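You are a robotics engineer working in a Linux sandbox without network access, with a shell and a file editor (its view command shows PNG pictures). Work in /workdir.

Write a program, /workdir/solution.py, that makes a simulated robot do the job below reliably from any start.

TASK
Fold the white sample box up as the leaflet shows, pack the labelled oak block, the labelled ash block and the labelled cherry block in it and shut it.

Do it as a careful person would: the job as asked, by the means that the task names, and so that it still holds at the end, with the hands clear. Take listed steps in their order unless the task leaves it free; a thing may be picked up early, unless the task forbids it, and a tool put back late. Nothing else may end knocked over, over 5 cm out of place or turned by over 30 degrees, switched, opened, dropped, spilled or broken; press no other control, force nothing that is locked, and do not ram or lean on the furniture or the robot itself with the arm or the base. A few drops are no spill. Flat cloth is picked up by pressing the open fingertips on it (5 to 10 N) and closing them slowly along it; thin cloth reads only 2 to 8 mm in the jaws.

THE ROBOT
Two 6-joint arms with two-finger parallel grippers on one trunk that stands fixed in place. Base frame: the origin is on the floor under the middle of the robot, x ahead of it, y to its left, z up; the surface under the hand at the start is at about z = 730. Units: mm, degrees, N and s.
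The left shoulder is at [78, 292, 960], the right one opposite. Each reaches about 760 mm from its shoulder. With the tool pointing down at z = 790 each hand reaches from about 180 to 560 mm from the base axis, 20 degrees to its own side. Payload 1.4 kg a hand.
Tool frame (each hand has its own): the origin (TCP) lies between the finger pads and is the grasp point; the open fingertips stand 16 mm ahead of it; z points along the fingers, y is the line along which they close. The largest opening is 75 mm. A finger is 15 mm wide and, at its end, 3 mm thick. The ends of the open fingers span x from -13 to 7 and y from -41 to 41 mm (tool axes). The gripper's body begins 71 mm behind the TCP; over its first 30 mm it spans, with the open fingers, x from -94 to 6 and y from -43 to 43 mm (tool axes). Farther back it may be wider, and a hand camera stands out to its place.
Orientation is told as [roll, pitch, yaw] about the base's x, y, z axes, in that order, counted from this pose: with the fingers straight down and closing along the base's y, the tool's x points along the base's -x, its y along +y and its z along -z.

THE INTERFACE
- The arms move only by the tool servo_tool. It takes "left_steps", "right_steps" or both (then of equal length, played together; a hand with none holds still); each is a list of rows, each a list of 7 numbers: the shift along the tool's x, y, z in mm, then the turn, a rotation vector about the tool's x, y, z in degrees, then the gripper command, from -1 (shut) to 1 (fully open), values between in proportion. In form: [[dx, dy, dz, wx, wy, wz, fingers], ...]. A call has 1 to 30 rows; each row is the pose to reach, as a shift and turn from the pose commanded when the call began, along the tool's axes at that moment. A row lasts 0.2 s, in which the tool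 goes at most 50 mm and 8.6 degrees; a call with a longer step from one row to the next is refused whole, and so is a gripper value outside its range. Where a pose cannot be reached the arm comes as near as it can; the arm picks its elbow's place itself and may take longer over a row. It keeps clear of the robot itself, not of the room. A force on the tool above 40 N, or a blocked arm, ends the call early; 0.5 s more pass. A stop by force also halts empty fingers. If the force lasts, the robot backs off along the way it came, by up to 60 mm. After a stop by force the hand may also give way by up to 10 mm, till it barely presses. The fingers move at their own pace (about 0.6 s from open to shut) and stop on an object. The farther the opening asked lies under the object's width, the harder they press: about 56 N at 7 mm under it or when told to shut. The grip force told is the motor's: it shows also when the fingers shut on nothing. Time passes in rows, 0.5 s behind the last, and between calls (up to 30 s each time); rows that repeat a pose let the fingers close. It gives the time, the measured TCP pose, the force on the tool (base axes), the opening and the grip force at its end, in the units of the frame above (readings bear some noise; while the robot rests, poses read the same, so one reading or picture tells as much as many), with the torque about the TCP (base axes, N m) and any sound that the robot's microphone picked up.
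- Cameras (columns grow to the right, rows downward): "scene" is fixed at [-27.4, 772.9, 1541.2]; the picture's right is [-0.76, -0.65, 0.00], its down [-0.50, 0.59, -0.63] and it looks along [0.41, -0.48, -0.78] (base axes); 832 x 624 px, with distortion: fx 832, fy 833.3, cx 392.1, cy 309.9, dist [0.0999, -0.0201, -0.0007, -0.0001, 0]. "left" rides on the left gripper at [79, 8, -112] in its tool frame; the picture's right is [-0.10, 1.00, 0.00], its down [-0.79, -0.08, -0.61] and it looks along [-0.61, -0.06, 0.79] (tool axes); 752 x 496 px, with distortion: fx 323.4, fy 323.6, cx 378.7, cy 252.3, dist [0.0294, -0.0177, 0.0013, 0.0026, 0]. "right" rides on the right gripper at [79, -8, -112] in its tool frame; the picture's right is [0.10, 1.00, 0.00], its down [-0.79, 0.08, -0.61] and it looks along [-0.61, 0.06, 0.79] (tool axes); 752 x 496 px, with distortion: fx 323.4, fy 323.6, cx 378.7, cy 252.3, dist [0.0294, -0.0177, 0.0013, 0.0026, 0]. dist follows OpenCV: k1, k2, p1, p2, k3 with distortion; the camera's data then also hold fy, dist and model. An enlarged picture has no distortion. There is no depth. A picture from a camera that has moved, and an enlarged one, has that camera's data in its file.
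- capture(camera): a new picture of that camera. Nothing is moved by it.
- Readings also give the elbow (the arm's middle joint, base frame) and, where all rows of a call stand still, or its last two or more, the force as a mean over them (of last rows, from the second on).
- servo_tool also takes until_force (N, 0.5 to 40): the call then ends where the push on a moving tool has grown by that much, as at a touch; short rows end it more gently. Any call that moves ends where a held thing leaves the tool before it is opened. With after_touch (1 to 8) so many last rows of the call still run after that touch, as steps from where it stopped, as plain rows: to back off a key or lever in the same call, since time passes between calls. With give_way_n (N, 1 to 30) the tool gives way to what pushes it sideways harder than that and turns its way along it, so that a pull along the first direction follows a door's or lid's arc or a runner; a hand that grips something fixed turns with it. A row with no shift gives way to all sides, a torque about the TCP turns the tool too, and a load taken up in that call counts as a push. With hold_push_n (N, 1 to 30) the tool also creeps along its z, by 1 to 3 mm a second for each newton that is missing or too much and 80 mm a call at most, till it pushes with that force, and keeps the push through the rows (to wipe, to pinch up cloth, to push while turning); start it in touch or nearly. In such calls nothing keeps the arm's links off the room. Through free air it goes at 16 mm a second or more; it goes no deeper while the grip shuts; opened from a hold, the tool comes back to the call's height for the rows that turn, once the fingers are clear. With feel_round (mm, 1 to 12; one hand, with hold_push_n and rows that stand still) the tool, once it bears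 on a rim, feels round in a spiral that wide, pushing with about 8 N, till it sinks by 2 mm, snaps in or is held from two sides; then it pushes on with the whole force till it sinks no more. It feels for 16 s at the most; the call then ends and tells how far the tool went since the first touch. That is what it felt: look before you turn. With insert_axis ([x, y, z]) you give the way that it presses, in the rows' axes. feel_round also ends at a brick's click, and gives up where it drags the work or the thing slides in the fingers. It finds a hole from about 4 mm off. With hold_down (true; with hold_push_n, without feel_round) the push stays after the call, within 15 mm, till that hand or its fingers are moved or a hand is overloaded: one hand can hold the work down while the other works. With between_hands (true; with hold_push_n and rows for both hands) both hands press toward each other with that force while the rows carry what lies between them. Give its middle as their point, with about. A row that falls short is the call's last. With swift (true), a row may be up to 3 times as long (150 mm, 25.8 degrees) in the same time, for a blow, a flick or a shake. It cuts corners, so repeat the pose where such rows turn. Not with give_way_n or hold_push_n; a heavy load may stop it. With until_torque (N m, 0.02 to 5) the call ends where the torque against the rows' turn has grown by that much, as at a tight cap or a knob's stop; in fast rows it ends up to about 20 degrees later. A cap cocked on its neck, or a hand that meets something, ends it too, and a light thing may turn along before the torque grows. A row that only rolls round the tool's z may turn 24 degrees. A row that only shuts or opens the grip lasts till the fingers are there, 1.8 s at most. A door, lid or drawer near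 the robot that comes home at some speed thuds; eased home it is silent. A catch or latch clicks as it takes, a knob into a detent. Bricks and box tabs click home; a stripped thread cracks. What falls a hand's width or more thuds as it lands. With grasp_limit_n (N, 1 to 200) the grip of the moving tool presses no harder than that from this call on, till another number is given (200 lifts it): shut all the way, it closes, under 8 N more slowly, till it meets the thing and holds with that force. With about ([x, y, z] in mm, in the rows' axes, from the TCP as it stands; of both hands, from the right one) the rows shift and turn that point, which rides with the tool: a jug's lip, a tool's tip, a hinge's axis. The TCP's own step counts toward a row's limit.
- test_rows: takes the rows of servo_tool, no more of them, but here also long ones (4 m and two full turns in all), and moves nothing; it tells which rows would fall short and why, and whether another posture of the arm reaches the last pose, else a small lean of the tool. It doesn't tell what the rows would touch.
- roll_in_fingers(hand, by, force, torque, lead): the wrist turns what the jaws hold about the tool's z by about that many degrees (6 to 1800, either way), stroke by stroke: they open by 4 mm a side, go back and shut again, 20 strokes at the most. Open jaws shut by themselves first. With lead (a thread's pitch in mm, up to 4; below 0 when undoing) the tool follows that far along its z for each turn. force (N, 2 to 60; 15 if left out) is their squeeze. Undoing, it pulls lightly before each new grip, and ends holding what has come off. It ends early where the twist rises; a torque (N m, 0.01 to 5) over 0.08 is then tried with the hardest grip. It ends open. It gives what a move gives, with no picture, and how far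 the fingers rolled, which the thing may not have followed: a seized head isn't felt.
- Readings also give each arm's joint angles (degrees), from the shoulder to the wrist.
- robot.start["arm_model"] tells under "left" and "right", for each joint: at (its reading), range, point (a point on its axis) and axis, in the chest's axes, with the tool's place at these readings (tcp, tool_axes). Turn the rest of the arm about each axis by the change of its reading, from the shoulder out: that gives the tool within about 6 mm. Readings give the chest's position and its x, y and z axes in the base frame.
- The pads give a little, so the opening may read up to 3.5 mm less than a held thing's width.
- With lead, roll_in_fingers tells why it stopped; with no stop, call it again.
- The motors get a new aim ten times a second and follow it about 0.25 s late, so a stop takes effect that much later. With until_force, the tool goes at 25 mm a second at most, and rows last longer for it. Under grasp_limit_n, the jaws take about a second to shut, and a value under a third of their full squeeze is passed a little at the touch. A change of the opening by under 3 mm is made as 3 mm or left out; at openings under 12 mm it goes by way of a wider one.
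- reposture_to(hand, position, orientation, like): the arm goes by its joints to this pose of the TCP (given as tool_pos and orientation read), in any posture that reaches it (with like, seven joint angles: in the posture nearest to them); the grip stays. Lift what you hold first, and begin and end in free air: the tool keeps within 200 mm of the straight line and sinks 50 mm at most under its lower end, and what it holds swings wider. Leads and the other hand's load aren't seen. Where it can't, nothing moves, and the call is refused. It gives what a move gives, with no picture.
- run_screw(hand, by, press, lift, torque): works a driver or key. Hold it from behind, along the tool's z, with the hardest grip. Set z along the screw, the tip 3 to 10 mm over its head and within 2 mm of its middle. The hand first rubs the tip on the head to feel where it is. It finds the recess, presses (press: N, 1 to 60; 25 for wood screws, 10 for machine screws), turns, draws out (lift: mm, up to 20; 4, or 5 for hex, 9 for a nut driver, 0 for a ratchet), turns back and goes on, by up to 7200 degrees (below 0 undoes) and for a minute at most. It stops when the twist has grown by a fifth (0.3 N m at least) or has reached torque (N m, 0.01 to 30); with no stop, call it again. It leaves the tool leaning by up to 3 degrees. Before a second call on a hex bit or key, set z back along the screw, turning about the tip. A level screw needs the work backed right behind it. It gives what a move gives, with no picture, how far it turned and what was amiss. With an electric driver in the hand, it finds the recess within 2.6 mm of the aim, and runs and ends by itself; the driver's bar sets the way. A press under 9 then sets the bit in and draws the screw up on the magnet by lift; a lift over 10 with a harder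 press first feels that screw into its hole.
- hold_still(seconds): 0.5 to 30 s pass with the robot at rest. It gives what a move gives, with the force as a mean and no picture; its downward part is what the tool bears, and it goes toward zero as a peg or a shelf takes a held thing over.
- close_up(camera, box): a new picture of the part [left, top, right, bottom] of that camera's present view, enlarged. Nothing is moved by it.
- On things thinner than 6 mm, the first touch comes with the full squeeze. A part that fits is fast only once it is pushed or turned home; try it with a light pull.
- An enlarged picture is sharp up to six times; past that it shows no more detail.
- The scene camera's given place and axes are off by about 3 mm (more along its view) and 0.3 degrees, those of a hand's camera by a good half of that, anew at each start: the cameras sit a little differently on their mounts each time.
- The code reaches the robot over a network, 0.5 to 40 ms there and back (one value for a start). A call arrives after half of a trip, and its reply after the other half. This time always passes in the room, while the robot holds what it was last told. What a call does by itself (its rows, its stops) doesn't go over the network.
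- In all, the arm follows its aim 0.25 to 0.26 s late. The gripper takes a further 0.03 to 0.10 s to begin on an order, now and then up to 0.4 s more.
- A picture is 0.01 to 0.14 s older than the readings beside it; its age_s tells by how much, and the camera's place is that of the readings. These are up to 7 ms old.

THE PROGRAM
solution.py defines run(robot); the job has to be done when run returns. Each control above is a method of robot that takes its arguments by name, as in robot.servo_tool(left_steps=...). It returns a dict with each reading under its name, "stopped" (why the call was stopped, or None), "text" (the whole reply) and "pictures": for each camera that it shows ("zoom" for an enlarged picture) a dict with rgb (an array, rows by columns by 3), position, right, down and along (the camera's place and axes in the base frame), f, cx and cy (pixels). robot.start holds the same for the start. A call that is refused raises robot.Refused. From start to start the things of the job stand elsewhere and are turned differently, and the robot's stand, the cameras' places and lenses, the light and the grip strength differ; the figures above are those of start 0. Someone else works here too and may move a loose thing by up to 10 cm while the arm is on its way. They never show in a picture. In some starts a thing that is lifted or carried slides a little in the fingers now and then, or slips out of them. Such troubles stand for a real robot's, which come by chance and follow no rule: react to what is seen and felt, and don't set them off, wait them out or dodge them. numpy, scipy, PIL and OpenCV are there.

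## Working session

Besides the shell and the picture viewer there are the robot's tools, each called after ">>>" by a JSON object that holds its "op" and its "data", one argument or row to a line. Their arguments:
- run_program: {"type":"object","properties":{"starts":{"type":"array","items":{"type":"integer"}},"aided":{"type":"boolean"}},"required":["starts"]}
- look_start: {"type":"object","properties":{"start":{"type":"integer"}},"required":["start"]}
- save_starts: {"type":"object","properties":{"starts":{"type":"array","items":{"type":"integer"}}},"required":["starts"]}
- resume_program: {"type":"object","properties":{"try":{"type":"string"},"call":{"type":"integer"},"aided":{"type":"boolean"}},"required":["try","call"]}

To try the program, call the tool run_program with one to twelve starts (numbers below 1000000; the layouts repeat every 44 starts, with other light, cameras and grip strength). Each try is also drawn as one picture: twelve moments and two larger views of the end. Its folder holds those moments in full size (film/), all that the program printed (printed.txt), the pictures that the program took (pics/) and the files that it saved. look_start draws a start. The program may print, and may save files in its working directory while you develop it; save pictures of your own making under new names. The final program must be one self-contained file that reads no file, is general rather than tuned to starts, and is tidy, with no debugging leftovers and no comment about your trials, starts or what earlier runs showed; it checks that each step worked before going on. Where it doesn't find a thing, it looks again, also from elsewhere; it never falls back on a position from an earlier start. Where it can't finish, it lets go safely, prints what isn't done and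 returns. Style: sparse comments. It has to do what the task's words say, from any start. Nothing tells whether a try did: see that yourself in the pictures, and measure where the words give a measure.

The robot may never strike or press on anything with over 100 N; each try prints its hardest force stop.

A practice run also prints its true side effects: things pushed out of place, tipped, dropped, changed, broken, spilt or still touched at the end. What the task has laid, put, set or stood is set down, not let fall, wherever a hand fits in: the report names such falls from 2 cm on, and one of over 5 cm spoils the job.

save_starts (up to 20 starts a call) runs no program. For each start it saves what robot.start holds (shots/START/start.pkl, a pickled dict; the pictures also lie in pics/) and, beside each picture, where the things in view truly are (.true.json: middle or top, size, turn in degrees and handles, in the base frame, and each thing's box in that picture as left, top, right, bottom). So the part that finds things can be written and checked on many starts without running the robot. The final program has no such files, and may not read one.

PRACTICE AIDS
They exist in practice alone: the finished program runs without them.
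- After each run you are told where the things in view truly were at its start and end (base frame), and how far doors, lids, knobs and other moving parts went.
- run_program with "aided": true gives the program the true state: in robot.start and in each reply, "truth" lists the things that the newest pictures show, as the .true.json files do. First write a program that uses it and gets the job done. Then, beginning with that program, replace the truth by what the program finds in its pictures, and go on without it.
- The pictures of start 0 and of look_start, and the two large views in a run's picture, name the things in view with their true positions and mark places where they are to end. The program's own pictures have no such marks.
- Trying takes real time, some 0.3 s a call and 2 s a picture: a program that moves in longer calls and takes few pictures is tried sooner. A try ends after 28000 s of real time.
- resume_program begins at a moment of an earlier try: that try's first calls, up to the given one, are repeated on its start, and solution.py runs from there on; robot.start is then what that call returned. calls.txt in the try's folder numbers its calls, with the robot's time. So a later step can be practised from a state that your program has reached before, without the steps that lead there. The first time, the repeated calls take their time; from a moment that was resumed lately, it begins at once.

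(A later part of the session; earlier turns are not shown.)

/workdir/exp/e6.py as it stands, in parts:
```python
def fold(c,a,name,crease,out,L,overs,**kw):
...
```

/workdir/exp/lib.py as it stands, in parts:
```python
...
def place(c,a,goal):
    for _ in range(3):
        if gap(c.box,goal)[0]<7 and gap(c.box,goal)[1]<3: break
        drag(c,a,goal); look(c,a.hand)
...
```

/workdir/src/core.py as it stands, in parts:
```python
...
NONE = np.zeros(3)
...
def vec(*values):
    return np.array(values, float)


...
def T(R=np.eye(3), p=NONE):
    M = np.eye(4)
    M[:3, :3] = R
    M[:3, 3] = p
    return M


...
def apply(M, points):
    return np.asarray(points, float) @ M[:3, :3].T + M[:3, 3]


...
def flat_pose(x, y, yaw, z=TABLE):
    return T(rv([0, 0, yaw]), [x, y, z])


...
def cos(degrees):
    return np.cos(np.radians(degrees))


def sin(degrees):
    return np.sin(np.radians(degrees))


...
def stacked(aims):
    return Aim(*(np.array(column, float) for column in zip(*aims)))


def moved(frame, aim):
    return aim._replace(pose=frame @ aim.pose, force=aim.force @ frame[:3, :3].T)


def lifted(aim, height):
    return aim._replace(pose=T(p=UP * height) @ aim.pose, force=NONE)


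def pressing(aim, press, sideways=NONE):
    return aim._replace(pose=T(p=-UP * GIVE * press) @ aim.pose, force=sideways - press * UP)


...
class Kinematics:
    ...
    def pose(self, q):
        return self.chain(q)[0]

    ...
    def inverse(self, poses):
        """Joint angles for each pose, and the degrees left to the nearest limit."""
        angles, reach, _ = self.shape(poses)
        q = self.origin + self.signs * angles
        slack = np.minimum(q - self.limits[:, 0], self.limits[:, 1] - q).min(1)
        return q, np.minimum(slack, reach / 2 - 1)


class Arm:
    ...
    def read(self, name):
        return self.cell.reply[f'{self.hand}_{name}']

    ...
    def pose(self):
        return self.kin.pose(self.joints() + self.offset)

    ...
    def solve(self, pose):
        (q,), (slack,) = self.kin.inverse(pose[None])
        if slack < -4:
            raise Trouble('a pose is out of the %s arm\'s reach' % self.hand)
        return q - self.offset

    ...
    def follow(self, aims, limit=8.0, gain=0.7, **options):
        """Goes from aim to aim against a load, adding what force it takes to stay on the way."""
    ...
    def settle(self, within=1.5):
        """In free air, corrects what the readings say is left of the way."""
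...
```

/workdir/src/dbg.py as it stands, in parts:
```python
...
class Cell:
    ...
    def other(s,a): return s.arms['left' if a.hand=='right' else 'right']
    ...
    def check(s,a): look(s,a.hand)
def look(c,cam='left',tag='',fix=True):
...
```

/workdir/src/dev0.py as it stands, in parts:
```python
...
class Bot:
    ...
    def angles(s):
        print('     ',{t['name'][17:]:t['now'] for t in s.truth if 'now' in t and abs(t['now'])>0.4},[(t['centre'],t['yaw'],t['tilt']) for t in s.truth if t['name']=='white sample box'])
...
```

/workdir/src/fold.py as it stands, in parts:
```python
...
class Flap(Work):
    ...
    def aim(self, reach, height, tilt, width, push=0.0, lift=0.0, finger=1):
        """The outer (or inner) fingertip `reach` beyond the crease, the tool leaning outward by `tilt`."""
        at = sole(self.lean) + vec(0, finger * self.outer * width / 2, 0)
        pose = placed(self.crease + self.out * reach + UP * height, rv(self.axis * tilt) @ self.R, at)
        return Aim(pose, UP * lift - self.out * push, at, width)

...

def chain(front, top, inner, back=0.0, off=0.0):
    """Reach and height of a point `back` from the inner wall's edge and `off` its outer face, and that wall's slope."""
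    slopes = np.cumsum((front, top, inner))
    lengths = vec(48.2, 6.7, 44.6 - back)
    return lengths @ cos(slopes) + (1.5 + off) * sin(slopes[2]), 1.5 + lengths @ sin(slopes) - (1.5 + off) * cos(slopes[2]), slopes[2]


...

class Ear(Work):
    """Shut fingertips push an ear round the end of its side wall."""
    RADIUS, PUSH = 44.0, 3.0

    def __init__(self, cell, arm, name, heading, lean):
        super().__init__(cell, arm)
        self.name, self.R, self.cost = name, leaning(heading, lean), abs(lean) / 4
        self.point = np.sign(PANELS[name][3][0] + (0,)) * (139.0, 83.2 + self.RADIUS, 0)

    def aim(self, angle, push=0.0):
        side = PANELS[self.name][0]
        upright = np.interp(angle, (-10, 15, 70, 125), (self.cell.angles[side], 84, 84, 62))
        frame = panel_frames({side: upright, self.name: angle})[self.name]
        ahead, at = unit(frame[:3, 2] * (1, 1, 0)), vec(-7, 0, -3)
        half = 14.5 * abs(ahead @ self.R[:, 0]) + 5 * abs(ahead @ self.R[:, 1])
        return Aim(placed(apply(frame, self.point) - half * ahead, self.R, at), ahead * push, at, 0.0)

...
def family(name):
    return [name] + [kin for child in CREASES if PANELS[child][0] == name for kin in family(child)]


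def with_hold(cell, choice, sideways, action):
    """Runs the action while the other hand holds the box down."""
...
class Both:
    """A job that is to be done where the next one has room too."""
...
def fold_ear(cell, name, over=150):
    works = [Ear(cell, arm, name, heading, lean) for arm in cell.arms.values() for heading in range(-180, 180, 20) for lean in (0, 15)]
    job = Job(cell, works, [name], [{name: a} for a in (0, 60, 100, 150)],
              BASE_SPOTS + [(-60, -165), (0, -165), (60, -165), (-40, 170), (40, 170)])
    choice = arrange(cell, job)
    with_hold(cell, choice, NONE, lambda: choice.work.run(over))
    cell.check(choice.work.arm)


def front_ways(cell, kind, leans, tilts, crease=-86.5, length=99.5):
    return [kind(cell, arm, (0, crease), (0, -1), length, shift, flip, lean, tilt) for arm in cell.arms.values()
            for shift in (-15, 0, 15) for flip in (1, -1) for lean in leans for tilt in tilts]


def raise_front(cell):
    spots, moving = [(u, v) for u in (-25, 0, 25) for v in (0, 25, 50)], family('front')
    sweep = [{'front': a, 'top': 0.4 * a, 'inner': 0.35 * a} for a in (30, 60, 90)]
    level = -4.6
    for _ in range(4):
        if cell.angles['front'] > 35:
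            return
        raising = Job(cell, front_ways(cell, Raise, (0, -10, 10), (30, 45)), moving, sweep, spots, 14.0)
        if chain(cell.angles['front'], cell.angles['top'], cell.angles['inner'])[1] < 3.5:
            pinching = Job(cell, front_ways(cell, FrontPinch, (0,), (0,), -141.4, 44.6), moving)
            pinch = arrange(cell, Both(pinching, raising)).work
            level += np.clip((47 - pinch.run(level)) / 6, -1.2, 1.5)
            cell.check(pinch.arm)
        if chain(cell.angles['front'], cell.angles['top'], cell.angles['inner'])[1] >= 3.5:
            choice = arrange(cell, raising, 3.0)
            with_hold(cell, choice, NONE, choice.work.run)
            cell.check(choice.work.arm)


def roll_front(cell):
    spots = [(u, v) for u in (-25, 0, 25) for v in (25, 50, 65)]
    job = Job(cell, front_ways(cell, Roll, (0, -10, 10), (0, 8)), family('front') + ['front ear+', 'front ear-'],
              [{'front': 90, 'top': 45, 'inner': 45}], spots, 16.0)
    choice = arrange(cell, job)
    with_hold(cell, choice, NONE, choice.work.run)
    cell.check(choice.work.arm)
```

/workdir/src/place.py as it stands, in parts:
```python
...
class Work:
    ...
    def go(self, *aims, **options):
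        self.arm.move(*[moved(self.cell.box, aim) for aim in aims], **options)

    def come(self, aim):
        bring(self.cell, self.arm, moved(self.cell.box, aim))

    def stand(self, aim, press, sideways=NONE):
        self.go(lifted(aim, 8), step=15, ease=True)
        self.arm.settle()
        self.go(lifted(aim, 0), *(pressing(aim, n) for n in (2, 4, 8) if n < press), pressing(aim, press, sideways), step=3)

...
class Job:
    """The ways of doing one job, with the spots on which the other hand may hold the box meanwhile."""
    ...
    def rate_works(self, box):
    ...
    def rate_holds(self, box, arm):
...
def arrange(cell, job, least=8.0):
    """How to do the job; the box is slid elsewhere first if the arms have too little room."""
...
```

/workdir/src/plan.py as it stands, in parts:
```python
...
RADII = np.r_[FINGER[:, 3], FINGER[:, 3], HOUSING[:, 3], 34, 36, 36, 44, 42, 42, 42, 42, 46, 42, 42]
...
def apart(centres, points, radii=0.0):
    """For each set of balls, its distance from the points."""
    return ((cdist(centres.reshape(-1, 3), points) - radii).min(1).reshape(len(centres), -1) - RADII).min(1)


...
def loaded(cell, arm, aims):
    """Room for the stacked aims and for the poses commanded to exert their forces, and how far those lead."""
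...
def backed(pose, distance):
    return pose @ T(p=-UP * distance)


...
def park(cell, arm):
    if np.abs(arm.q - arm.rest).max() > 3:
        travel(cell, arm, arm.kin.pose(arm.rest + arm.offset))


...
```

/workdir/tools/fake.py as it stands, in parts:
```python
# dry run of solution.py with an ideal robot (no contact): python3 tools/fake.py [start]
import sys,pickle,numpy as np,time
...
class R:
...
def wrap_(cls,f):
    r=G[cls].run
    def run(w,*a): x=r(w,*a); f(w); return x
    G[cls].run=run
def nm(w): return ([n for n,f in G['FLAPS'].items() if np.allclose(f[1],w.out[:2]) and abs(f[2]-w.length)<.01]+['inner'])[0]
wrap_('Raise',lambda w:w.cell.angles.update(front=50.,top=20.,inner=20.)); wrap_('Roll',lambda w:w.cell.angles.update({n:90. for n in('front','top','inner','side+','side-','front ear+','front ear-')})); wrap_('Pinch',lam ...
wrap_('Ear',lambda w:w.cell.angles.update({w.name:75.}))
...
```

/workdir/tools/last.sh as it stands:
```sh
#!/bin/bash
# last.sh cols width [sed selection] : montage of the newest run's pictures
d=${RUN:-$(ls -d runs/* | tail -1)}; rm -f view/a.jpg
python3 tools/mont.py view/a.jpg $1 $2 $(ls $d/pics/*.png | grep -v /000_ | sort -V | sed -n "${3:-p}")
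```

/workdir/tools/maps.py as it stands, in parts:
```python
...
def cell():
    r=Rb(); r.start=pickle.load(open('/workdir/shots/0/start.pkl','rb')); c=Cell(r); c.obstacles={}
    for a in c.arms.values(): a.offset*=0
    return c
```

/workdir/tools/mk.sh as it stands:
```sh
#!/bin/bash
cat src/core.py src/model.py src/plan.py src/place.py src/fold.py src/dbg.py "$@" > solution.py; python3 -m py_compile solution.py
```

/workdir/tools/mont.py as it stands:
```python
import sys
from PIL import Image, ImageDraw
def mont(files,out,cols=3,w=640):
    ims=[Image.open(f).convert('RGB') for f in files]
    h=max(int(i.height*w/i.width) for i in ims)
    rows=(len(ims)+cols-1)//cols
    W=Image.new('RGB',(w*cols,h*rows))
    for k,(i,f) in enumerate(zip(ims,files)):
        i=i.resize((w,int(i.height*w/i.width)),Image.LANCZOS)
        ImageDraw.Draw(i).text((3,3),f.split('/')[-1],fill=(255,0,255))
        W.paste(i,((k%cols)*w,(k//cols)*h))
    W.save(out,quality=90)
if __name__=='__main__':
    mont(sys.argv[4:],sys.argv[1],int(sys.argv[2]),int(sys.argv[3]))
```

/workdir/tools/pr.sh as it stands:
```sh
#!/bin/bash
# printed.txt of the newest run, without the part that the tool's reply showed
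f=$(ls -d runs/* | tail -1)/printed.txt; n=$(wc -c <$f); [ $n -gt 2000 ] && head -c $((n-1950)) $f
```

```bash
cd /workdir && tools/pr.sh; tools/last.sh 4 480
```

```text
score 27 Roll right [  0.  -86.5   0. ] 8 [-1.  0.  0.] hold [-25.  65.   3.] [ 0.  0. -1.] -16.0
266 follow [-0.3 -0.9 -0.7] r at [   5.4 -137.1   77.1] err [ 5.4 12.7  7.6] F [ 4.1  6.8 -1.8] g 49.4 0.1
267 follow [-0.6 -2.1 -0.3] r at [   5.1 -110.5   86.2] err [ 5.1 11.8  3. ] F [2.8 7.2 0.5] g 49.4 0.1
268  inner=9 wall top=2 -be=78 front=72 +be=82 -side=63 +fe=88 -fe=83 +side=68 ([345.0, 199.0, 731.0], -9.0, 0)
269 follow [-0.7 -2.7  0.2] r at [  1.8 -90.1  86.7] err [ 1.8  3.8 -0.9] F [5.  8.9 0.7] g 49.4 0.1
270 follow [-0.7 -2.3  0.4] r at [ -0.1 -73.1  80.7] err [-0.1 -4.7 -2.8] F [ 2.8  7.5 -0.8] g 49.4 0.0
271  inner=12 wall top=5 -be=78 front=94 +fe=101 +be=82 -side=63 -fe=99 +side=68 ([345.0, 200.0, 731.0], -9.0, 0)
272 follow [-0.7 -1.7  0.4] r at [ -0.9 -68.7  77. ] err [-0.9 -5.8 -2.4] F [ 3.1  8.3 -2.8] g 49.4 0.0
273 follow [-0.7 -1.   0.7] r at [ -2.  -67.2  69. ] err [-2.  -9.  -5.6] F [ 4.  10.1 -2.8] g 49.4 0.1
274  inner=15 wall top=9 front=99 -be=78 +fe=118 -fe=111 +be=82 -side=63 +side=67 ([345.0, 200.0, 731.0], -9.0, 0)
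```

View /workdir/view/a.jpg

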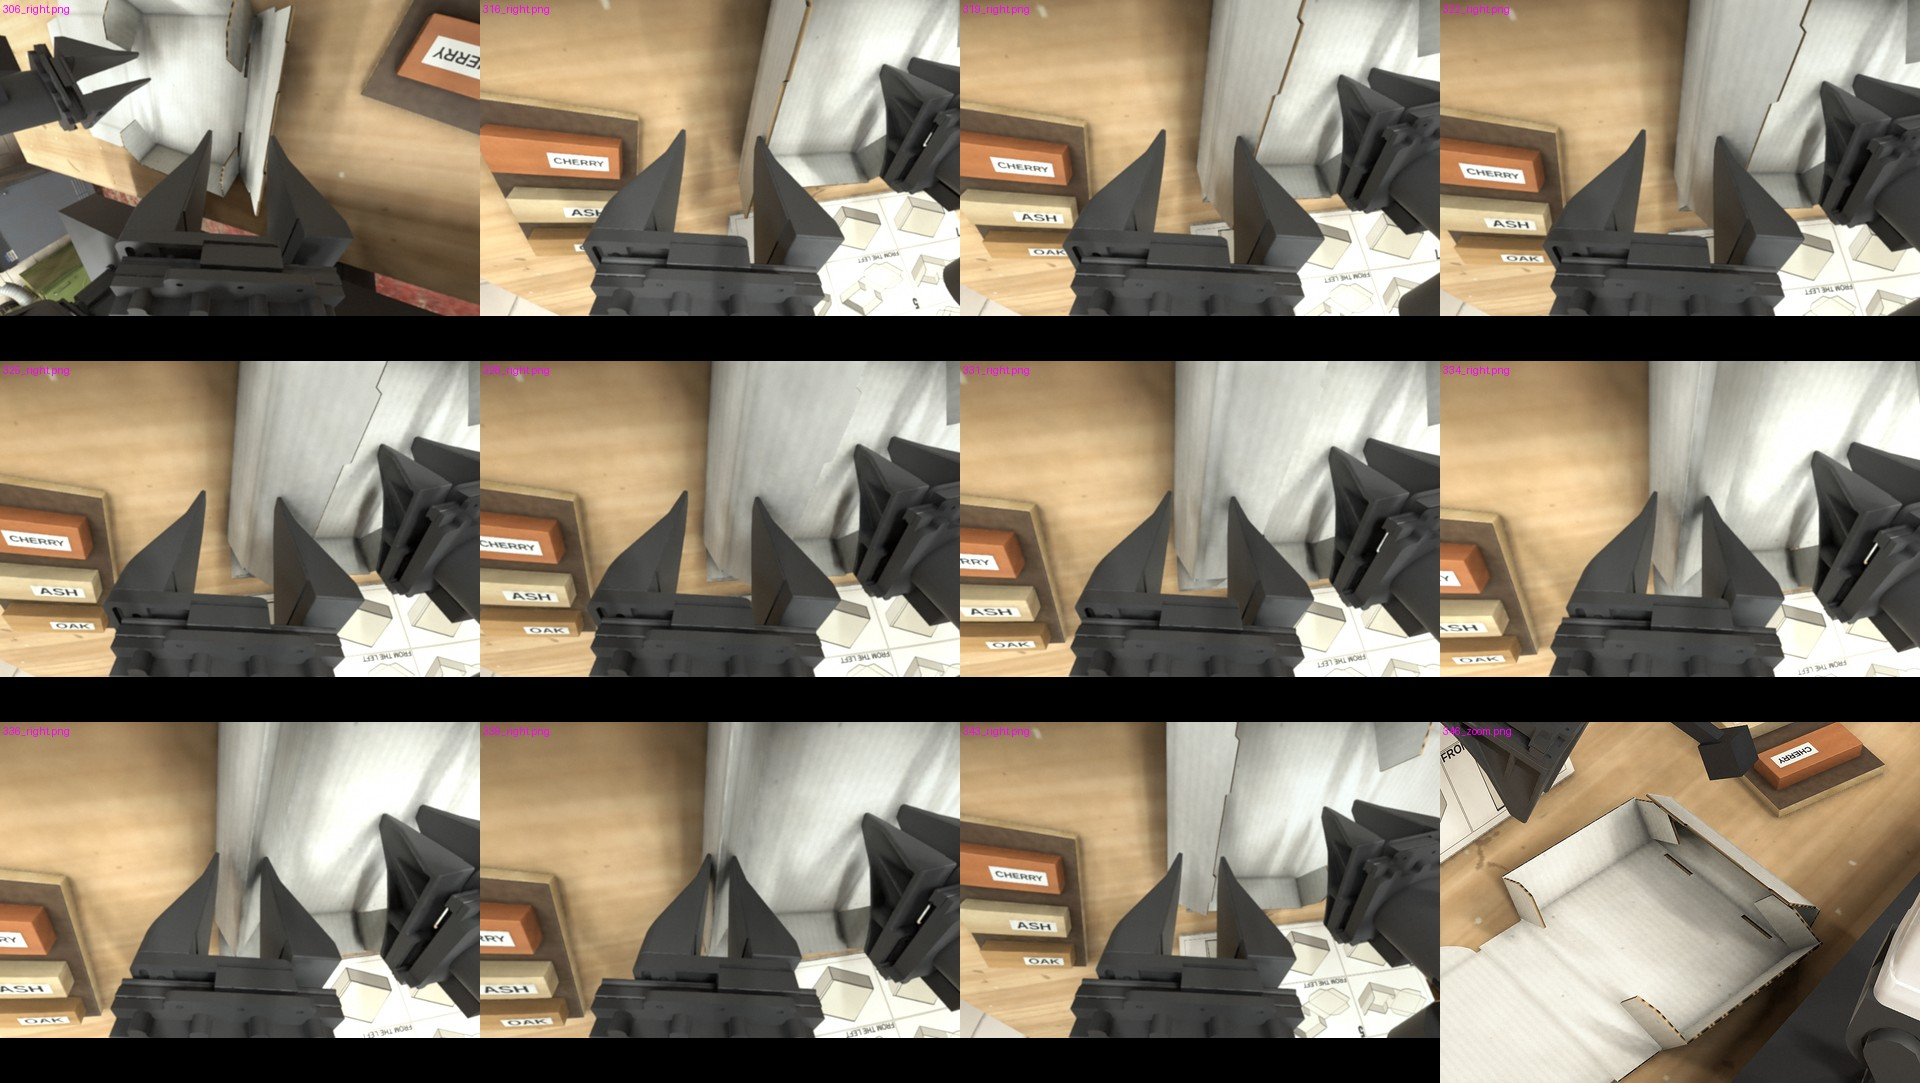

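```bash
cd /workdir
python3 - <<'E'
s=open('src/fold.py').read()
a=s.index('def chain'); b=s.index('class Ear')
s=s[:a]+'''def chain(front, bend, back=0.0):
    """Reach and height of the front wall's top and of a point `back` from the inner wall's edge, and that wall's slope."""
    top = np.clip(bend - 19, bend / 2 - 3, 105)
    slopes = front + vec(0, top, bend)
    points = np.cumsum(vec(48.2, 6.7, 44.6 - back)[:, None] * np.c_[cos(slopes), sin(slopes)], 0) + (0, 1.5)
    return points[0], points[2] + 1.5 * vec(sin(slopes[2]), -cos(slopes[2])), slopes[2]


class Crimp(Flap):
    """Gets a slanted finger under the inner wall's edge and creases it, the front wall being held flat."""

    def curled(self, bend, load=1.0):
        _, (reach, height), slope = chain(0, bend, np.interp(bend, (0, 15, 40), (5, 8, 12)))
        push = load * min(bend / 7, 5)
        return self.aim(reach, height, np.interp(slope, (30, 90), (self.tilt, 25)), 18, push * max(sin(slope), 0.8), push * cos(slope))

    def strain(self, spots):
        return (45 - self.tilt) / 4 + np.abs((spots - self.crease) @ self.axis) / 25

    def outline(self):
        start = self.aim(self.length + 12, 0, self.tilt, 18)
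        return [lifted(start, 40), start] + [self.curled(bend) for bend in (45, 90)]

    def run(self):
        self.stand(self.aim(self.length + 12, 0, self.tilt, 18), 6)
        self.go(self.aim(self.length + 10, 0, self.tilt, 18, 2, -3), self.aim(self.length - 3, 0, self.tilt, 18, 4, -2), step=4)
        print('   edge', np.round(self.tip(), 1))  #D
        self.go(*[self.curled(bend) for bend in (10, 18, 28, 40)], step=8)
        self.follow(*[self.curled(bend) for bend in (55, 70, 82, 90)])
        look(self.cell, self.arm.hand, fix=False)  #D
        self.go(self.curled(65, 0.3), self.curled(40, 0), self.curled(25, 0), moved(T(p=22 * self.out), self.curled(25, 0)),
                lifted(moved(T(p=25 * self.out), self.curled(25, 0)), 50), step=15)


class Roll(Flap):
    """The inner fingertip takes the inner wall over and down by its edge; then the jaws squeeze the double wall shut."""
    BITE, MOMENT = 11.0, 220.0

    def behind(self, front, bend, off=0.0, load=1.0):
        top, edge, slope = chain(front, bend)
        slope = max(slope, 95)
        tip = edge - self.BITE * vec(cos(slope), sin(slope)) + (2 * max(sin(slope), 0) + off, 0)
        if bend < 70:
            push, lift = load * bend / 14 * vec(sin(slope), cos(slope))
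        else:
            push, lift = np.linalg.solve(vec(tip, tip - top)[:, ::-1], self.MOMENT * vec(np.interp(bend, (100, 130), (1, 0.5)), 1))
        return self.aim(*tip, self.tilt, np.interp(front + bend, (110, 170, 215, 240), (14, 52, 42, 30)), push, lift, finger=-1)

    def rest(self):
        return self.cell.angles['front'], self.cell.angles['top'] + self.cell.angles['inner']

    def squeeze(self, width, height, press=0.0):
        return pressing(self.aim(1.5, height, self.tilt, width), press)

    def outline(self):
        return [lifted(self.behind(*self.rest(), 14, 0), 50), self.behind(*self.rest(), 14, 0), self.behind(50, 80),
                self.behind(85, 105), self.squeeze(30, 14)]

    def run(self):
        front, bend = self.rest()
        self.go(self.behind(front, bend, 14, 0), step=15, ease=True)
        self.arm.settle()
        self.go(self.behind(front, bend, 0, 0), self.behind(front, max(bend, 60)), step=8)
        way = [(a, 78) for a in np.arange(front + 5, 62, 11)] + [(67, 84), (72, 94), (77, 104), (82, 114), (86, 126), (88, 138), (89, 150)]
        self.follow(*[self.behind(*state) for state in way])
        look(self.cell, self.arm.hand, fix=False)  #D
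        self.go(self.squeeze(18, 17, 5), self.squeeze(10, 15, 5)._replace(opening=0.0), step=3, hold=4, grasp_limit_n=35)
        print('   shut', np.round(self.tip(-1), 1), self.arm.read('opening'), self.arm.read('grasp_force')); look(self.cell, self.arm.hand, fix=False)  #D
        self.go(self.squeeze(10, 15)._replace(opening=26.0), hold=1)
        self.go(lifted(self.squeeze(10, 15), 90)._replace(opening=26.0), step=15)


'''+s[b:]
a=s.index('def raise_front'); b=s.index('def roll_front')
s=s[:a]+'''def crimp_front(cell):
    spots, moving = [(u, -103) for u in (-25, 0, 25)], family('front')
    level = -4.6
    for _ in range(4):
        if cell.angles['top'] > 18:
            return
        crimping = Job(cell, front_ways(cell, Crimp, (0, -10, 10), (35, 45)), moving, [{'top': 72, 'inner': 19}], spots)
        if cell.angles['top'] + cell.angles['inner'] < 3.5:
            pinching = Job(cell, front_ways(cell, FrontPinch, (0,), (0,), -141.4, 44.6), moving)
            pinch = arrange(cell, Both(pinching, crimping)).work
            level += np.clip((47 - pinch.run(level)) / 6, -1.2, 1.5)
            cell.check(pinch.arm)
        if cell.angles['top'] + cell.angles['inner'] >= 3.5:
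            choice = arrange(cell, crimping, 3.0)
            with_hold(cell, choice, NONE, choice.work.run)
            cell.check(choice.work.arm)


'''+s[b:]
s=s.replace("[{'front': 90, 'top': 45, 'inner': 45}], spots, 16.0)","[{'front': 85, 'top': 70, 'inner': 19}], spots, 18.0)")
s=s.replace("    choice = arrange(cell, job)\n    with_hold(cell, choice, NONE, choice.work.run)","    choice = arrange(cell, job, 3.0)\n    with_hold(cell, choice, NONE, choice.work.run)")
open('src/fold.py','w').write(s)
s=open('src/place.py').read()
s=s.replace('''    def come(self''','''    def follow(self, *aims):
        self.arm.follow([moved(self.cell.box, aim) for aim in aims], step=8)

    def come(self''')
open('src/place.py','w').write(s)
s=open('tools/fake.py').read()
s=s.replace("wrap_('Raise',lambda w:w.cell.angles.update(front=50.,top=20.,inner=20.))","wrap_('Crimp',lambda w:w.cell.angles.update(top=30.,inner=8.))")
open('tools/fake.py','w').write(s)
E
cat > exp/e17.py <<'E'
RESUME=('035_start0',220)
def main(c):
    crimp_front(c)
    roll_front(c)
    for a in c.arms.values(): park(c,a)
    look(c,((0,-30,20),170))
E
tools/mk.sh exp/e17.py;  python3 tools/fake.py 2>&1 | grep -v '^[0-9]* *$' | cut -c1-150
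```

```text
   searched 112 -4 (array([375., 200.]), 9)
   carry left 0.9999999999999981 0.1
   searched 112 -1 False
TROUBLE the arms have no room at the box
calls 7 time 14 cpu 47.8
```

```bash
cd /workdir && cat > /tmp/d1.py <<'E'
def main(c):
    spots, moving = [(u, -103) for u in (-25, 0, 25)], family('front')
    job = Job(c, front_ways(c, Crimp, (0, -10, 10), (35, 45)), moving, [{'top': 72, 'inner': 19}], spots)
    for box in (c.box,flat_pose(375,225,9)):
      for score, work, own, ahead in job.rate_works(box)[:3]:
        print(round(score),work.arm.hand,work.tilt,work.lean,work.crease,work.R[:,0])
        index, margin, cost, press, centres, led = job.rate_holds(box,c.other(work.arm))
        points, radii = own.reshape(-1, 3), np.tile(RADII, len(own))
        m1=apart(centres, points, radii) - 8; m2=2*apart(centres,apply(box,job.swept))
        m3=np.minimum(apart(led,np.r_[points, ahead.reshape(-1, 3)], np.tile(radii, 2)),apart(centres,np.r_[points, ahead.reshape(-1, 3)], np.tile(radii, 2)))-4
        A=np.c_[margin,m1,m2,m3]
        for i in np.argsort(-A.min(1))[:3]: h=job.holds[index[i]]; print('   ',A[i],cost[i].round(),press[i].round(),apply(h.pose,h.at),h.pose[:3,2],h.pose[:3,0])
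RESUME=('035_start0',220)
E
tools/mk.sh /tmp/d1.py;  python3 tools/fake.py 2>&1 | grep -v '^[0-9]* *$' | cut -c1-150
```

```text
9 right 35 -10 [-15.  -86.5   0. ] [1.  0.  0.2]
    [ 29.8   1.9 -15.6 -12.3] 1.0 18.0 [  25. -103.    3.] [-0.  -0.3 -1. ] [-0.  -1.   0.3]
    [ 17.5  -3.4  -6.4 -16.1] 0.0 18.0 [  25. -103.    3.] [ 0.  0. -1.] [-0. -1.  0.]
    [ 62.1  -8.1  -5.9 -17. ] 1.0 18.0 [  25. -103.    3.] [ 0.2 -0.1 -1. ] [-0.8  0.5 -0.3]
7 right 35 -10 [  0.  -86.5   0. ] [1.  0.  0.2]
    [ 65.7  -6.1 -19.3 -19.1] 0.0 18.0 [  25. -103.    3.] [ 0.  0. -1.] [-1.   0.3  0. ]
    [ 49.7 -19.2 -18.2 -20.4] 1.0 18.0 [   0. -103.    3.] [-0.2  0.1 -1. ] [-0.9  0.2  0.3]
    [ 49.5  -8.  -16.1 -20.7] 4.0 18.0 [  25. -103.    3.] [-0.2 -0.6 -0.7] [ 0.2  0.7 -0.7]
5 right 45 -10 [  0.  -86.5   0. ] [1.  0.  0.2]
    [ 49.7 -19.2 -18.2 -17.5] 1.0 18.0 [   0. -103.    3.] [-0.2  0.1 -1. ] [-0.9  0.2  0.3]
    [ 65.7  -6.1 -19.3 -19.1] 0.0 18.0 [  25. -103.    3.] [ 0.  0. -1.] [-1.   0.3  0. ]
    [ 49.5  -8.  -16.1 -20.7] 4.0 18.0 [  25. -103.    3.] [-0.2 -0.6 -0.7] [ 0.2  0.7 -0.7]
16 right 35 0 [ 15.  -86.5   0. ] [-1.  0.  0.]
    [ 0.9 -0.5  7.4 -0.2] 4.0 18.0 [ -25. -103.    3.] [ 0.6 -0.2 -0.7] [-0.7  0.2 -0.7]
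    [  0.1  -3.   -7.3 -10.8] 1.0 18.0 [ -25. -103.    3.] [-0.  -0.3 -1. ] [-0.  -1.   0.3]
    [ 81.2 -16.5 -10.3 -17.1] 3.0 18.0 [ -25. -103.    3.] [ 0.  -0.6 -0.8] [-0.   0.8 -0.6]
14 right 35 0 [  0.  -86.5   0. ] [-1.  0.  0.]
    [  0.9 -14.1   7.4 -10.1] 4.0 18.0 [ -25. -103.    3.] [ 0.6 -0.2 -0.7] [-0.7  0.2 -0.7]
    [  0.1  -4.7  -7.3 -15.2] 1.0 18.0 [ -25. -103.    3.] [-0.  -0.3 -1. ] [-0.  -1.   0.3]
    [ 54.5  -5.7   0.5 -18.3] 1.0 18.0 [   0. -103.    3.] [-0.1 -0.2 -1. ] [-0.5 -0.8  0.3]
13 right 35 10 [ 15.  -86.5   0. ] [-1.   0.  -0.2]
    [ 0.9 -9.5  7.4 -5.5] 4.0 18.0 [ -25. -103.    3.] [ 0.6 -0.2 -0.7] [-0.7  0.2 -0.7]
    [  0.1  -6.8  -7.3 -12.2] 1.0 18.0 [ -25. -103.    3.] [-0.  -0.3 -1. ] [-0.  -1.   0.3]
    [ 33.6  -5.9  -4.8 -16.6] 1.0 18.0 [ -25. -103.    3.] [-0.1 -0.2 -1. ] [-0.2 -0.9  0.3]
calls 0 time 0 cpu 0.7
```

```bash
cd /workdir && python3 - <<'E'
s=open('src/fold.py').read()
a=s.index('def chain'); b=s.index('class Ear')
s=s[:a]+'''def chain(front, top, inner, back=0.0):
    """Reach and height of the front wall's top and of a point `back` from the inner wall's edge, and that wall's slope."""
    slopes = np.cumsum((front, top, inner))
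    points = np.cumsum(vec(48.2, 6.7, 44.6 - back)[:, None] * np.c_[cos(slopes), sin(slopes)], 0) + (0, 1.5)
    return points[0], points[2] + 1.5 * vec(sin(slopes[2]), -cos(slopes[2])), slopes[2]


class Raise(Flap):
    """Lifts the front wall with a slanted finger under its end, then grasps the inner wall and creases it."""

    def curled(self, front, push=2.5):
        _, tip, slope = chain(front, min(0.6 * front, 8), min(6 + 0.7 * front, 15), np.interp(front, (0, 12, 35), (6, 10, 22)))
        return self.aim(*tip, min(self.tilt, 90 - slope), 22, push * max(sin(slope), 0.8), push * cos(slope))

    def grasped(self, front, inner):
        _, tip, slope = chain(front, np.interp(inner, (15, 30), (8, 16)), inner, 22)
        return self.aim(*tip, 90 - slope, 3)._replace(opening=0.0)

    def strain(self, spots):
        return (45 - self.tilt) / 4 + np.abs((spots - self.crease) @ self.axis) / 25

    def outline(self):
        start = self.aim(self.length + 12, 0, self.tilt, 22)
        return [lifted(start, 40), start, self.curled(35), self.grasped(30, 75)]

    def run(self):
        self.stand(self.aim(self.length + 12, 0, self.tilt, 22), 6)
        self.go(self.aim(self.length + 10, 0, self.tilt, 22, 2, -3), self.aim(self.length - 3, 0, self.tilt, 22, 4, -2), step=4)
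        print('   edge', np.round(self.tip(), 1))  #D
        self.go(*[self.curled(front) for front in (3, 7, 12, 20, 28, 35)], step=8)
        self.go(self.grasped(35, 15), hold=3, grasp_limit_n=40)
        print('   grasp', np.round(self.tip(), 1), self.arm.read('opening'), self.arm.read('grasp_force')); look(self.cell, self.arm.hand, fix=False)  #D
        self.go(*[self.grasped(30, inner) for inner in np.linspace(25, 75, 6)], hold=1)
        print('   bent', np.round(self.tip(), 1), self.arm.read('opening'), self.arm.read('grasp_force')); look(self.cell, self.arm.hand, fix=False)  #D
        loose = self.grasped(22, 40)._replace(opening=30.0)
        self.go(self.grasped(26, 58), self.grasped(22, 40), loose, loose, loose._replace(pose=backed(loose.pose, 50)))


class Roll(Flap):
    """The inner fingertip takes the inner wall over and down by its edge; then the jaws squeeze the double wall shut."""
    BITE, MOMENT = 11.0, 220.0

    def behind(self, front, bend, off=0.0, load=1.0):
        inner = min(0.85 * bend, 62)
        top, edge, slope = chain(front, bend - inner, inner)
        slope = max(slope, 95)
        tip = edge - self.BITE * vec(cos(slope), sin(slope)) + (2 * max(sin(slope), 0) + off, 0)
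        if bend < 65:
            push, lift = load * (bend - 20) / 12 * vec(sin(slope), cos(slope))
        else:
            moments = np.interp(bend, (100, 130), (1, 0.5)), np.interp(bend, (60, 85), (0.65, 1))
            push, lift = np.linalg.solve(vec(tip, tip - top)[:, ::-1], self.MOMENT * vec(*moments))
        return self.aim(*tip, self.tilt, np.interp(front + bend, (110, 170, 215, 240), (14, 52, 42, 30)), push, lift, finger=-1)

    def rest(self):
        return self.cell.angles['front'], self.cell.angles['top'] + self.cell.angles['inner']

    def squeeze(self, width, height, press=0.0):
        return pressing(self.aim(1.5, height, self.tilt, width), press)

    def outline(self):
        return [lifted(self.behind(*self.rest(), 14, 0), 50), self.behind(*self.rest(), 14, 0), self.behind(50, 80),
                self.behind(85, 105), self.squeeze(30, 14)]

    def run(self):
        front, bend = self.rest()
        self.go(self.behind(front, bend, 14, 0), step=15, ease=True)
        self.arm.settle()
        self.go(self.behind(front, bend, 0, 0), self.behind(front + 10, max(bend, 52)), step=8)
        way = [(a, 66) for a in np.arange(front + 20, 56, 11)] + [(60, 74), (66, 84), (72, 94), (77, 104), (82, 114), (86, 126), (88, 138), (89, 150)]
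        self.follow(*[self.behind(*state) for state in way])
        look(self.cell, self.arm.hand, fix=False)  #D
        self.go(self.squeeze(18, 17, 5), self.squeeze(10, 15, 5)._replace(opening=0.0), step=3, hold=4, grasp_limit_n=35)
        print('   shut', np.round(self.tip(-1), 1), self.arm.read('opening'), self.arm.read('grasp_force')); look(self.cell, self.arm.hand, fix=False)  #D
        self.go(self.squeeze(10, 15)._replace(opening=26.0), hold=1)
        self.go(lifted(self.squeeze(10, 15), 90)._replace(opening=26.0), step=15)


'''+s[b:]
a=s.index('def crimp_front'); b=s.index('def roll_front')
s=s[:a]+'''def raise_front(cell):
    spots, moving = [(u, v) for u in (-25, 0, 25) for v in (25, 50, 65)], family('front')
    level = -4.6
    for _ in range(4):
        if cell.angles['top'] + cell.angles['inner'] > 22:
            return
        raising = Job(cell, front_ways(cell, Raise, (0, -10, 10), (35, 45)), moving, [{'front': 35, 'top': 16, 'inner': 75}], spots, 14.0)
        if cell.angles['top'] + cell.angles['inner'] < 3.5:
            pinching = Job(cell, front_ways(cell, FrontPinch, (0,), (0,), -141.4, 44.6), moving)
            pinch = arrange(cell, Both(pinching, raising)).work
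            level += np.clip((47 - pinch.run(level)) / 6, -1.2, 1.5)
            cell.check(pinch.arm)
        if cell.angles['top'] + cell.angles['inner'] >= 3.5:
            choice = arrange(cell, raising, 3.0)
            with_hold(cell, choice, NONE, choice.work.run)
            cell.check(choice.work.arm)


'''+s[b:]
s=s.replace("[{'front': 85, 'top': 70, 'inner': 19}]","[{'front': 85, 'top': 30, 'inner': 60}]")
open('src/fold.py','w').write(s)
s=open('tools/fake.py').read()
s=s.replace("wrap_('Crimp',lambda w:w.cell.angles.update(top=30.,inner=8.))","wrap_('Raise',lambda w:w.cell.angles.update(front=13.,top=4.,inner=31.))")
open('tools/fake.py','w').write(s)
E
sed -i 's/crimp_front/raise_front/' exp/e17.py
tools/mk.sh exp/e17.py;  python3 tools/fake.py 2>&1 | grep -v '^[0-9]* *$' | cut -c1-150
```

```text
   searched 13 -29 False
TROUBLE the arms have no room at the box
calls 0 time 0 cpu 1.4
```

```bash
cd /workdir && cat > /tmp/d1.py <<'E'
def main(c):
    spots, moving = [(u, v) for u in (-25, 0, 25) for v in (25, 50, 65)], family('front')
    job = Job(c, front_ways(c, Raise, (0, -10, 10), (35, 45)), moving, [{'front': 35, 'top': 16, 'inner': 75}], spots, 14.0)
    for box in (c.box,flat_pose(375,225,9)):
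      for score, work, own, ahead in job.rate_works(box)[:3]:
        print(round(score),work.arm.hand,work.tilt,work.lean,work.crease,work.R[:,0])
        aims=moved(box,stacked(work.outline())); print('  room',loaded(c,work.arm,aims)[0],work.arm.kin.inverse(aims.pose)[1],apart(own,apply(box,job.still)))
        index, margin, cost, press, centres, led = job.rate_holds(box,c.other(work.arm))
        points, radii = own.reshape(-1, 3), np.tile(RADII, len(own))
        m1=apart(centres, points, radii) - 8; m2=2*apart(centres,apply(box,job.swept))
        m3=np.minimum(apart(led,np.r_[points, ahead.reshape(-1, 3)], np.tile(radii, 2)),apart(centres,np.r_[points, ahead.reshape(-1, 3)], np.tile(radii, 2)))-4
        A=np.c_[margin,m1,m2,m3]
        for i in np.argsort(-A.min(1))[:2]: h=job.holds[index[i]]; print('   ',A[i],cost[i].round(),press[i].round(),apply(h.pose,h.at),h.pose[:3,2],h.pose[:3,0])
RESUME=('035_start0',220)
E
tools/mk.sh /tmp/d1.py;  python3 tools/fake.py 2>&1 | grep -v '^[0-9]* *$' | cut -c1-150
```

```text
-2 left 35 10 [-15.  -86.5   0. ] [-1.   0.  -0.2]
  room [ 9.6  2.3 26.6 41. ] [10.  15.3 24.  44.6] [96.8 93.8 55.8 38.9]
    [  1.4 -18.4  18.9 -29.2] 4.0 14.0 [-25.  65.   3.] [ 0.6  0.3 -0.7] [-0.6 -0.4 -0.7]
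    [  4.4 -37.5 -16.8 -34.2] 4.0 14.0 [25. 25.  3.] [ 0.6  0.2 -0.7] [-0.7 -0.2 -0.7]
-5 left 35 10 [  0.  -86.5   0. ] [-1.   0.  -0.2]
  room [16.3 -1.7 38.  54.7] [ 8.2 13.4 22.9 48.5] [102.7  99.1  60.6  31.2]
    [  1.4 -23.8  18.9 -23.2] 4.0 14.0 [-25.  65.   3.] [ 0.6  0.3 -0.7] [-0.6 -0.4 -0.7]
    [  8.1 -37.6  44.2 -33.6] 4.0 14.0 [-25.  50.   3.] [ 0.6  0.3 -0.7] [-0.6 -0.4 -0.7]
-7 left 35 0 [-15.  -86.5   0. ] [-1.  0.  0.]
  room [-6.4 -4.4 27.5 63.7] [-1.4  3.6 13.8 55.3] [94.6 92.  52.2 31.1]
    [  1.4 -41.5  18.9 -38.6] 4.0 14.0 [-25.  65.   3.] [ 0.6  0.3 -0.7] [-0.6 -0.4 -0.7]
    [  8.1 -50.1  44.2 -46.1] 4.0 14.0 [-25.  50.   3.] [ 0.6  0.3 -0.7] [-0.6 -0.4 -0.7]
-66 left 35 10 [ 15.  -86.5   0. ] [-1.   0.  -0.2]
  room [-58.8 -42.    5.6 114.9] [-15.9 -15.2   4.5  57.4] [97.5 94.7 50.7 22.2]
    [ 19.  -61.8  44.2 -57.8] 5.0 12.0 [-25.  50.   3.] [ 0.6  0.3 -0.7] [-0.6 -0.4 -0.7]
    [  6.6 -62.1 -30.3 -59.5] 4.0 13.0 [ 0. 25.  3.] [ 0.3  0.5 -0.8] [-0.4 -0.7 -0.6]
-68 left 35 10 [  0.  -86.5   0. ] [-1.   0.  -0.2]
  room [-61.6 -44.5  14.1 101.1] [-15.6 -11.3   7.1  53.5] [102.7  99.1  60.6  31.2]
    [ 19.  -61.7  44.2 -57.8] 5.0 12.0 [-25.  50.   3.] [ 0.6  0.3 -0.7] [-0.6 -0.4 -0.7]
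    [ 19.9 -62.9 -24.1 -59.6] 5.0 11.0 [25. 25.  3.] [ 0.5  0.5 -0.7] [-0.5 -0.5 -0.7]
-71 left 35 10 [-15.  -86.5   0. ] [-1.   0.  -0.2]
  room [-64.3 -47.   18.2  86.6] [-16.2 -11.9   9.1  49.8] [96.8 93.8 55.8 38.9]
    [ 19.  -60.7  44.2 -57. ] 5.0 12.0 [-25.  50.   3.] [ 0.6  0.3 -0.7] [-0.6 -0.4 -0.7]
    [ 21.8 -63.6  63.4 -59.9] 4.0 13.0 [-25.  25.   3.] [ 0.6  0.2 -0.7] [-0.7 -0.2 -0.7]
calls 0 time 0 cpu 0.4
```

```bash
cd /workdir && python3 - <<'E'
s=open('src/fold.py').read()
s=s.replace("self.curled(35), self.grasped(30, 75)]","self.curled(35), self.grasped(6, 76)]")
s=s.replace("self.go(*[self.grasped(30, inner) for inner in np.linspace(25, 75, 6)], hold=1)","self.go(*[self.grasped(*state) for state in np.linspace((30, 25), (6, 76), 6)], hold=1)")
s=s.replace("loose = self.grasped(22, 40)._replace(opening=30.0)","loose = self.grasped(13, 42)._replace(opening=30.0)")
s=s.replace("self.go(self.grasped(26, 58), self.grasped(22, 40), loose","self.go(self.grasped(10, 58), self.grasped(13, 42), loose")
s=s.replace("[{'front': 35, 'top': 16, 'inner': 75}]","[{'front': 35, 'top': 16, 'inner': 30}]")
open('src/fold.py','w').write(s)
E
tools/mk.sh exp/e17.py;  python3 tools/fake.py 2>&1 | grep -v '^[0-9]* *$' | cut -c1-150
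```

```text
score 10 Raise right [-15.  -86.5   0. ] 35 [1.  0.  0.2] hold [-25.  65.   3.] [ 0.  0. -1.] -14.0
   edge [96.5  0. ]
   grasp [56.4 52.9] 0.0 0.0
   bent [51.  31.4] 0.0 0.0
score 26 Roll right [  0.  -86.5   0. ] 8 [-1.  0.  0.] hold [-25.  65.   3.] [ 0.  0. -1.] -18.0
243 follow [ 0.  0. -0.] r at [  -0.  -130.    65.7] err [0. 0. 0.] F [-0.2 -0.2 -0.8] g 13.999999999999998 0.0
244 follow [ 0.  0. -0.] r at [  -0.  -116.9   72.5] err [0. 0. 0.] F [-0.2 -0.2 -0.8] g 13.999999999999998 0.0
246 follow [ 0.  0. -0.] r at [  -0.  -102.7   76.6] err [0. 0. 0.] F [-0.2 -0.2 -0.8] g 20.96666666666667 0.0
247 follow [ 0.  0. -0.] r at [ -0.  -91.8  74.8] err [0. 0. 0.] F [-0.2 -0.2 -0.8] g 29.2 0.0
249 follow [ 0.  0. -0.] r at [ -0.  -79.   70.3] err [0. 0. 0.] F [-0.2 -0.2 -0.8] g 39.33333333333333 0.0
250 follow [ 0.  0. -0.] r at [ -0.  -68.   63.4] err [0. 0. 0.] F [-0.2 -0.2 -0.8] g 49.46666666666667 0.0
252 follow [ 0.  0. -0.] r at [ -0.  -60.5  55.2] err [0. 0. 0.] F [-0.2 -0.2 -0.8] g 49.55555555555556 0.0
253 follow [ 0.  0. -0.] r at [ -0.  -55.8  46.2] err [0. 0. 0.] F [-0.2 -0.2 -0.8] g 46.222222222222214 0.0
255 follow [ 0.  0. -0.] r at [ -0.  -54.8  36.4] err [0. 0. 0.] F [-0.2 -0.2 -0.8] g 42.66666666666667 0.0
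256 follow [ 0.  0. -0.] r at [ -0.  -57.3  28.4] err [0. 0. 0.] F [-0.2 -0.2 -0.8] g 36.72 0.0
258 follow [ 0.  0. -0.] r at [ -0.  -62.1  22. ] err [0. 0. 0.] F [-0.2 -0.2 -0.8] g 30.48 0.0
   shut [-3.5 14.9] 0.0 0.0
calls 36 time 68 cpu 1.1
```

>>> {"op": "resume_program", "data": {
  "try": "035_start0",
  "call": 220,
  "aided": true
}}

```text
start 0: the program ran to its end; ended at 543 s after 54 calls; force stops 0; side effects: none; picture: runs/037_start0/film.png
truly, at the start (base frame, mm): white sample box middle [336.0, 246.0, 731.0], turned -7.0 degrees; labelled oak block middle [517.0, -143.0, 751.0], turned 71.0 degrees; white sample box inside top [336.0, 248.0, 733.0], turned -7.0 degrees; labelled ash block middle [441.0, -117.0, 751.0], turned 71.0 degrees; labelled cherry block middle [366.0, -90.0, 751.0], turned 71.0 degrees; order board middle [441.0, -117.0, 736.0], turned 71.0 degrees; white sample box inner wall middle [317.0, 82.0, 731.0], turned to 0.0 degrees (shut 90.0, open 0.0); white sample box front wall middle [324.0, 136.0, 731.0], turned to -0.0 degrees (shut 90.0, open 0.0); white sample box wall top middle [320.0, 109.0, 731.0], turned to -0.0 degrees (shut 90.0, open 0.0); white sample box left front ear middle [204.0, 148.0, 731.0], turned to -0.0 degrees (shut 90.0, open 0.0); white sample box left side middle [216.0, 260.0, 731.0], turned to 0.0 degrees (shut 90.0, open 0.0); white sample box right front ear middle [443.0, 121.0, 731.0], turned to -0.0 degrees (shut 90.0, open 0.0); white sample box right side middle [456.0, 232.0, 731.0], turned to 0.0 degrees (shut 90.0, open 0.0); white sample box back wall middle [349.0, 356.0, 731.0], turned to -0.0 degrees (shut 90.0, open 0.0); white sample box left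 back ear middle [229.0, 369.0, 731.0], turned to 0.0 degrees (shut 90.0, open 0.0); white sample box right back ear middle [469.0, 342.0, 731.0], turned to 0.0 degrees (shut 90.0, open 0.0)
truly, at the end (base frame, mm): white sample box middle [345.0, 199.0, 732.0], turned -9.0 degrees; labelled oak block middle [517.0, -143.0, 751.0], turned 71.0 degrees; white sample box inside top [345.0, 201.0, 733.0], turned -9.0 degrees; labelled ash block middle [441.0, -117.0, 751.0], turned 71.0 degrees; labelled cherry block middle [366.0, -90.0, 751.0], turned 71.0 degrees; white sample box left back ear middle [281.0, 299.0, 762.0], turned to 78.5 degrees (shut 90.0, open 0.0); white sample box right back ear middle [437.0, 272.0, 763.0], turned to 82.0 degrees (shut 90.0, open 0.0); white sample box lid middle [380.0, 412.0, 732.0], turned to -0.0 degrees (shut 90.0, open 0.0); white sample box back wall middle [363.0, 308.0, 732.0], turned to 0.0 degrees (shut 90.0, open 0.0); white sample box left lid wing middle [271.0, 433.0, 732.0], turned to 0.1 degrees (shut 90.0, open 0.0); white sample box left side middle [242.0, 216.0, 755.0], turned to 72.3 degrees (shut 90.0, open 0.0); white sample box lid flap middle [396.0, 512.0, 732.0], turned to 0.0 degrees (shut 90.0, open 0.0); white sample box right lid wing middle [489.0, 397.0, 732.0], turned to 0.1 degrees (shut 90.0, open 0.0); white sample box right side middle [448.0, 182.0, 754.0], turned to 70.7 degrees (shut 90.0, open 0.0); white sample box inner wall middle [326.0, 87.0, 799.0], turned to 48.8 degrees (shut 90.0, open 0.0); white sample box left front ear middle [255.0, 126.0, 763.0], turned to 83.2 degrees (shut 90.0, open 0.0)
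truly, parts that move: white sample box inner wall turns from 90 (shut) to 0 (open) degrees: 0 at the start, 0 to 86.8 on the way, 48.8 at the end; white sample box front wall turns from 90 (shut) to 0 (open) degrees: -0 at the start, -0.6 to 95.8 on the way, 53.5 at the end; white sample box wall top turns from 90 (shut) to 0 (open) degrees: -0 at the start, -0.5 to 13.2 on the way, 1.3 at the end; white sample box left front ear turns from 90 (shut) to 0 (open) degrees: -0 at the start, -0.7 to 161.7 on the way, 83.2 at the end; white sample box left side turns from 90 (shut) to 0 (open) degrees: 0 at the start, 0 to 78.9 on the way, 72.3 at the end; white sample box right front ear turns from 90 (shut) to 0 (open) degrees: -0 at the start, -0.9 to 169.5 on the way, 88.4 at the end; white sample box right side turns from 90 (shut) to 0 (open) degrees: 0 at the start, 0 to 89.4 on the way, 70.7 at the end; white sample box back wall turns from 90 (shut) to 0 (open) degrees: -0 at the start, -0 to 0.4 on the way, 0 at the end
, 199.0, 731.0], -9.0, 0)
239  -be=78 inner=33 wall top=1 +be=82 -side=64 front=13 -fe=83 +side=71 +fe=88 ([345.0, 199.0, 732.0], -9.0, 0)
score 26 Roll right [  0.  -86.5   0. ] 8 [-1.  0.  0.] hold [-25.  65.   3.] [ 0.  0. -1.] -18.0
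249 follow [ 0.  -1.2  0.3] r at [   1.8 -117.5   68.9] err [ 1.8 12.   2.9] F [ 3.8 10.5 -0.6] g 13.0 0.0
250 follow [-0.2 -1.4  1. ] r at [   1.7 -117.    69.4] err [ 1.7 -0.6 -3.3] F [ 4.4 11.1 -0.9] g 13.0 0.1
251  inner=65 wall top=10 -be=78 front=36 +fe=88 -side=64 +be=82 -fe=83 +side=71 ([345.0, 199.0, 731.0], -9.0, 0)
252 follow [-0.4 -1.1  1.7] r at [   1.2 -107.4   72. ] err [ 1.2 -5.3 -4.7] F [ 3.2 10.9  0.4] g 20.8 0.1
253 follow [-0.6 -0.7  1.9] r at [  1.9 -96.4  72.2] err [ 1.9 -4.6 -2.6] F [ 2.2  8.4 -1.3] g 28.6 0.0
254  inner=70 wall top=11 -be=78 front=49 +fe=88 -side=64 -fe=83 +be=82 +side=71 ([345.0, 199.0, 731.0], -9.0, 0)
255 follow [-0.8 -0.3  2.2] r at [  1.1 -84.7  66.3] err [ 1.1 -5.7 -4. ] F [ 4.7 12.9 -3.6] g 39.5 0.1
256 follow [-1.   0.1  1.9] r at [  1.5 -70.3  64.2] err [ 1.6 -2.3  0.8] F [ 4.5 11.9 -2.3] g 49.4 0.1
257  inner=81 wall top=12 front=66 -be=78 +fe=88 -fe=93 -side=65 +be=82 +side=71 ([345.0, 199.0, 731.0], -9.0, 0)
258 follow [-1.   0.5  0.7] r at [  0.9 -59.6  61.4] err [0.9 0.9 6.2] F [ 0.6  4.5 -6. ] g 49.4 0.1
259 follow [-1.   1.1 -1.2] r at [  1.1 -53.5  56.5] err [ 1.1  2.3 10.3] F [ 3.5  9.6 -8.2] g 46.6 0.6
260  inner=80 wall top=10 front=83 -be=78 +fe=109 -fe=118 -side=69 +be=82 +side=73 ([345.0, 199.0, 731.0], -9.0, 0)
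261 follow [-1.   0.7 -2.6] r at [  1.2 -43.8  48.1] err [ 1.2 11.  11.7] F [  3.1   6.9 -10.6] g 42.8 1.0
262 follow [-0.9  1.1 -5.8] r at [  1.  -47.7  47.3] err [ 1.   9.6 18.9] F [ -2.7  -3.6 -14.5] g 39.4 13.9
263  inner=82 wall top=7 front=95 -be=78 +fe=127 -fe=138 -side=78 +be=82 +side=79 ([345.0, 199.0, 731.0], -9.0, 0)
264 follow [-0.6  1.6 -7.8] r at [  0.7 -53.2  45.8] err [ 0.7  8.8 23.8] F [ -3.3  -4.  -21. ] g 35.0 26.3
265  inner=86 wall top=4 front=95 -be=78 +fe=127 -fe=138 -side=78 +be=82 +side=79 ([345.0, 199.0, 731.0], -9.0, 0)
   shut [-28.4  48.9] 25.6 30.3
267  wall top=4 inner=87 front=95 -be=78 +fe=127 -fe=138 -side=79 +be=82 +side=80 ([345.0, 199.0, 731.0], -9.0, 0)
271  inner=49 -be=78 wall top=1 +be=82 front=54 -side=72 +fe=88 -fe=83 +side=71 ([345.0, 199.0, 732.0], -9.0, 0)
  !! 274 None {'2.34 times; it has an f, cx and cy of its own': ''}
274  -be=78 +be=82 -side=72 +side=71 inner=49 -fe=83 ([345.0, 199.0, 732.0], -9.0, 0)
```

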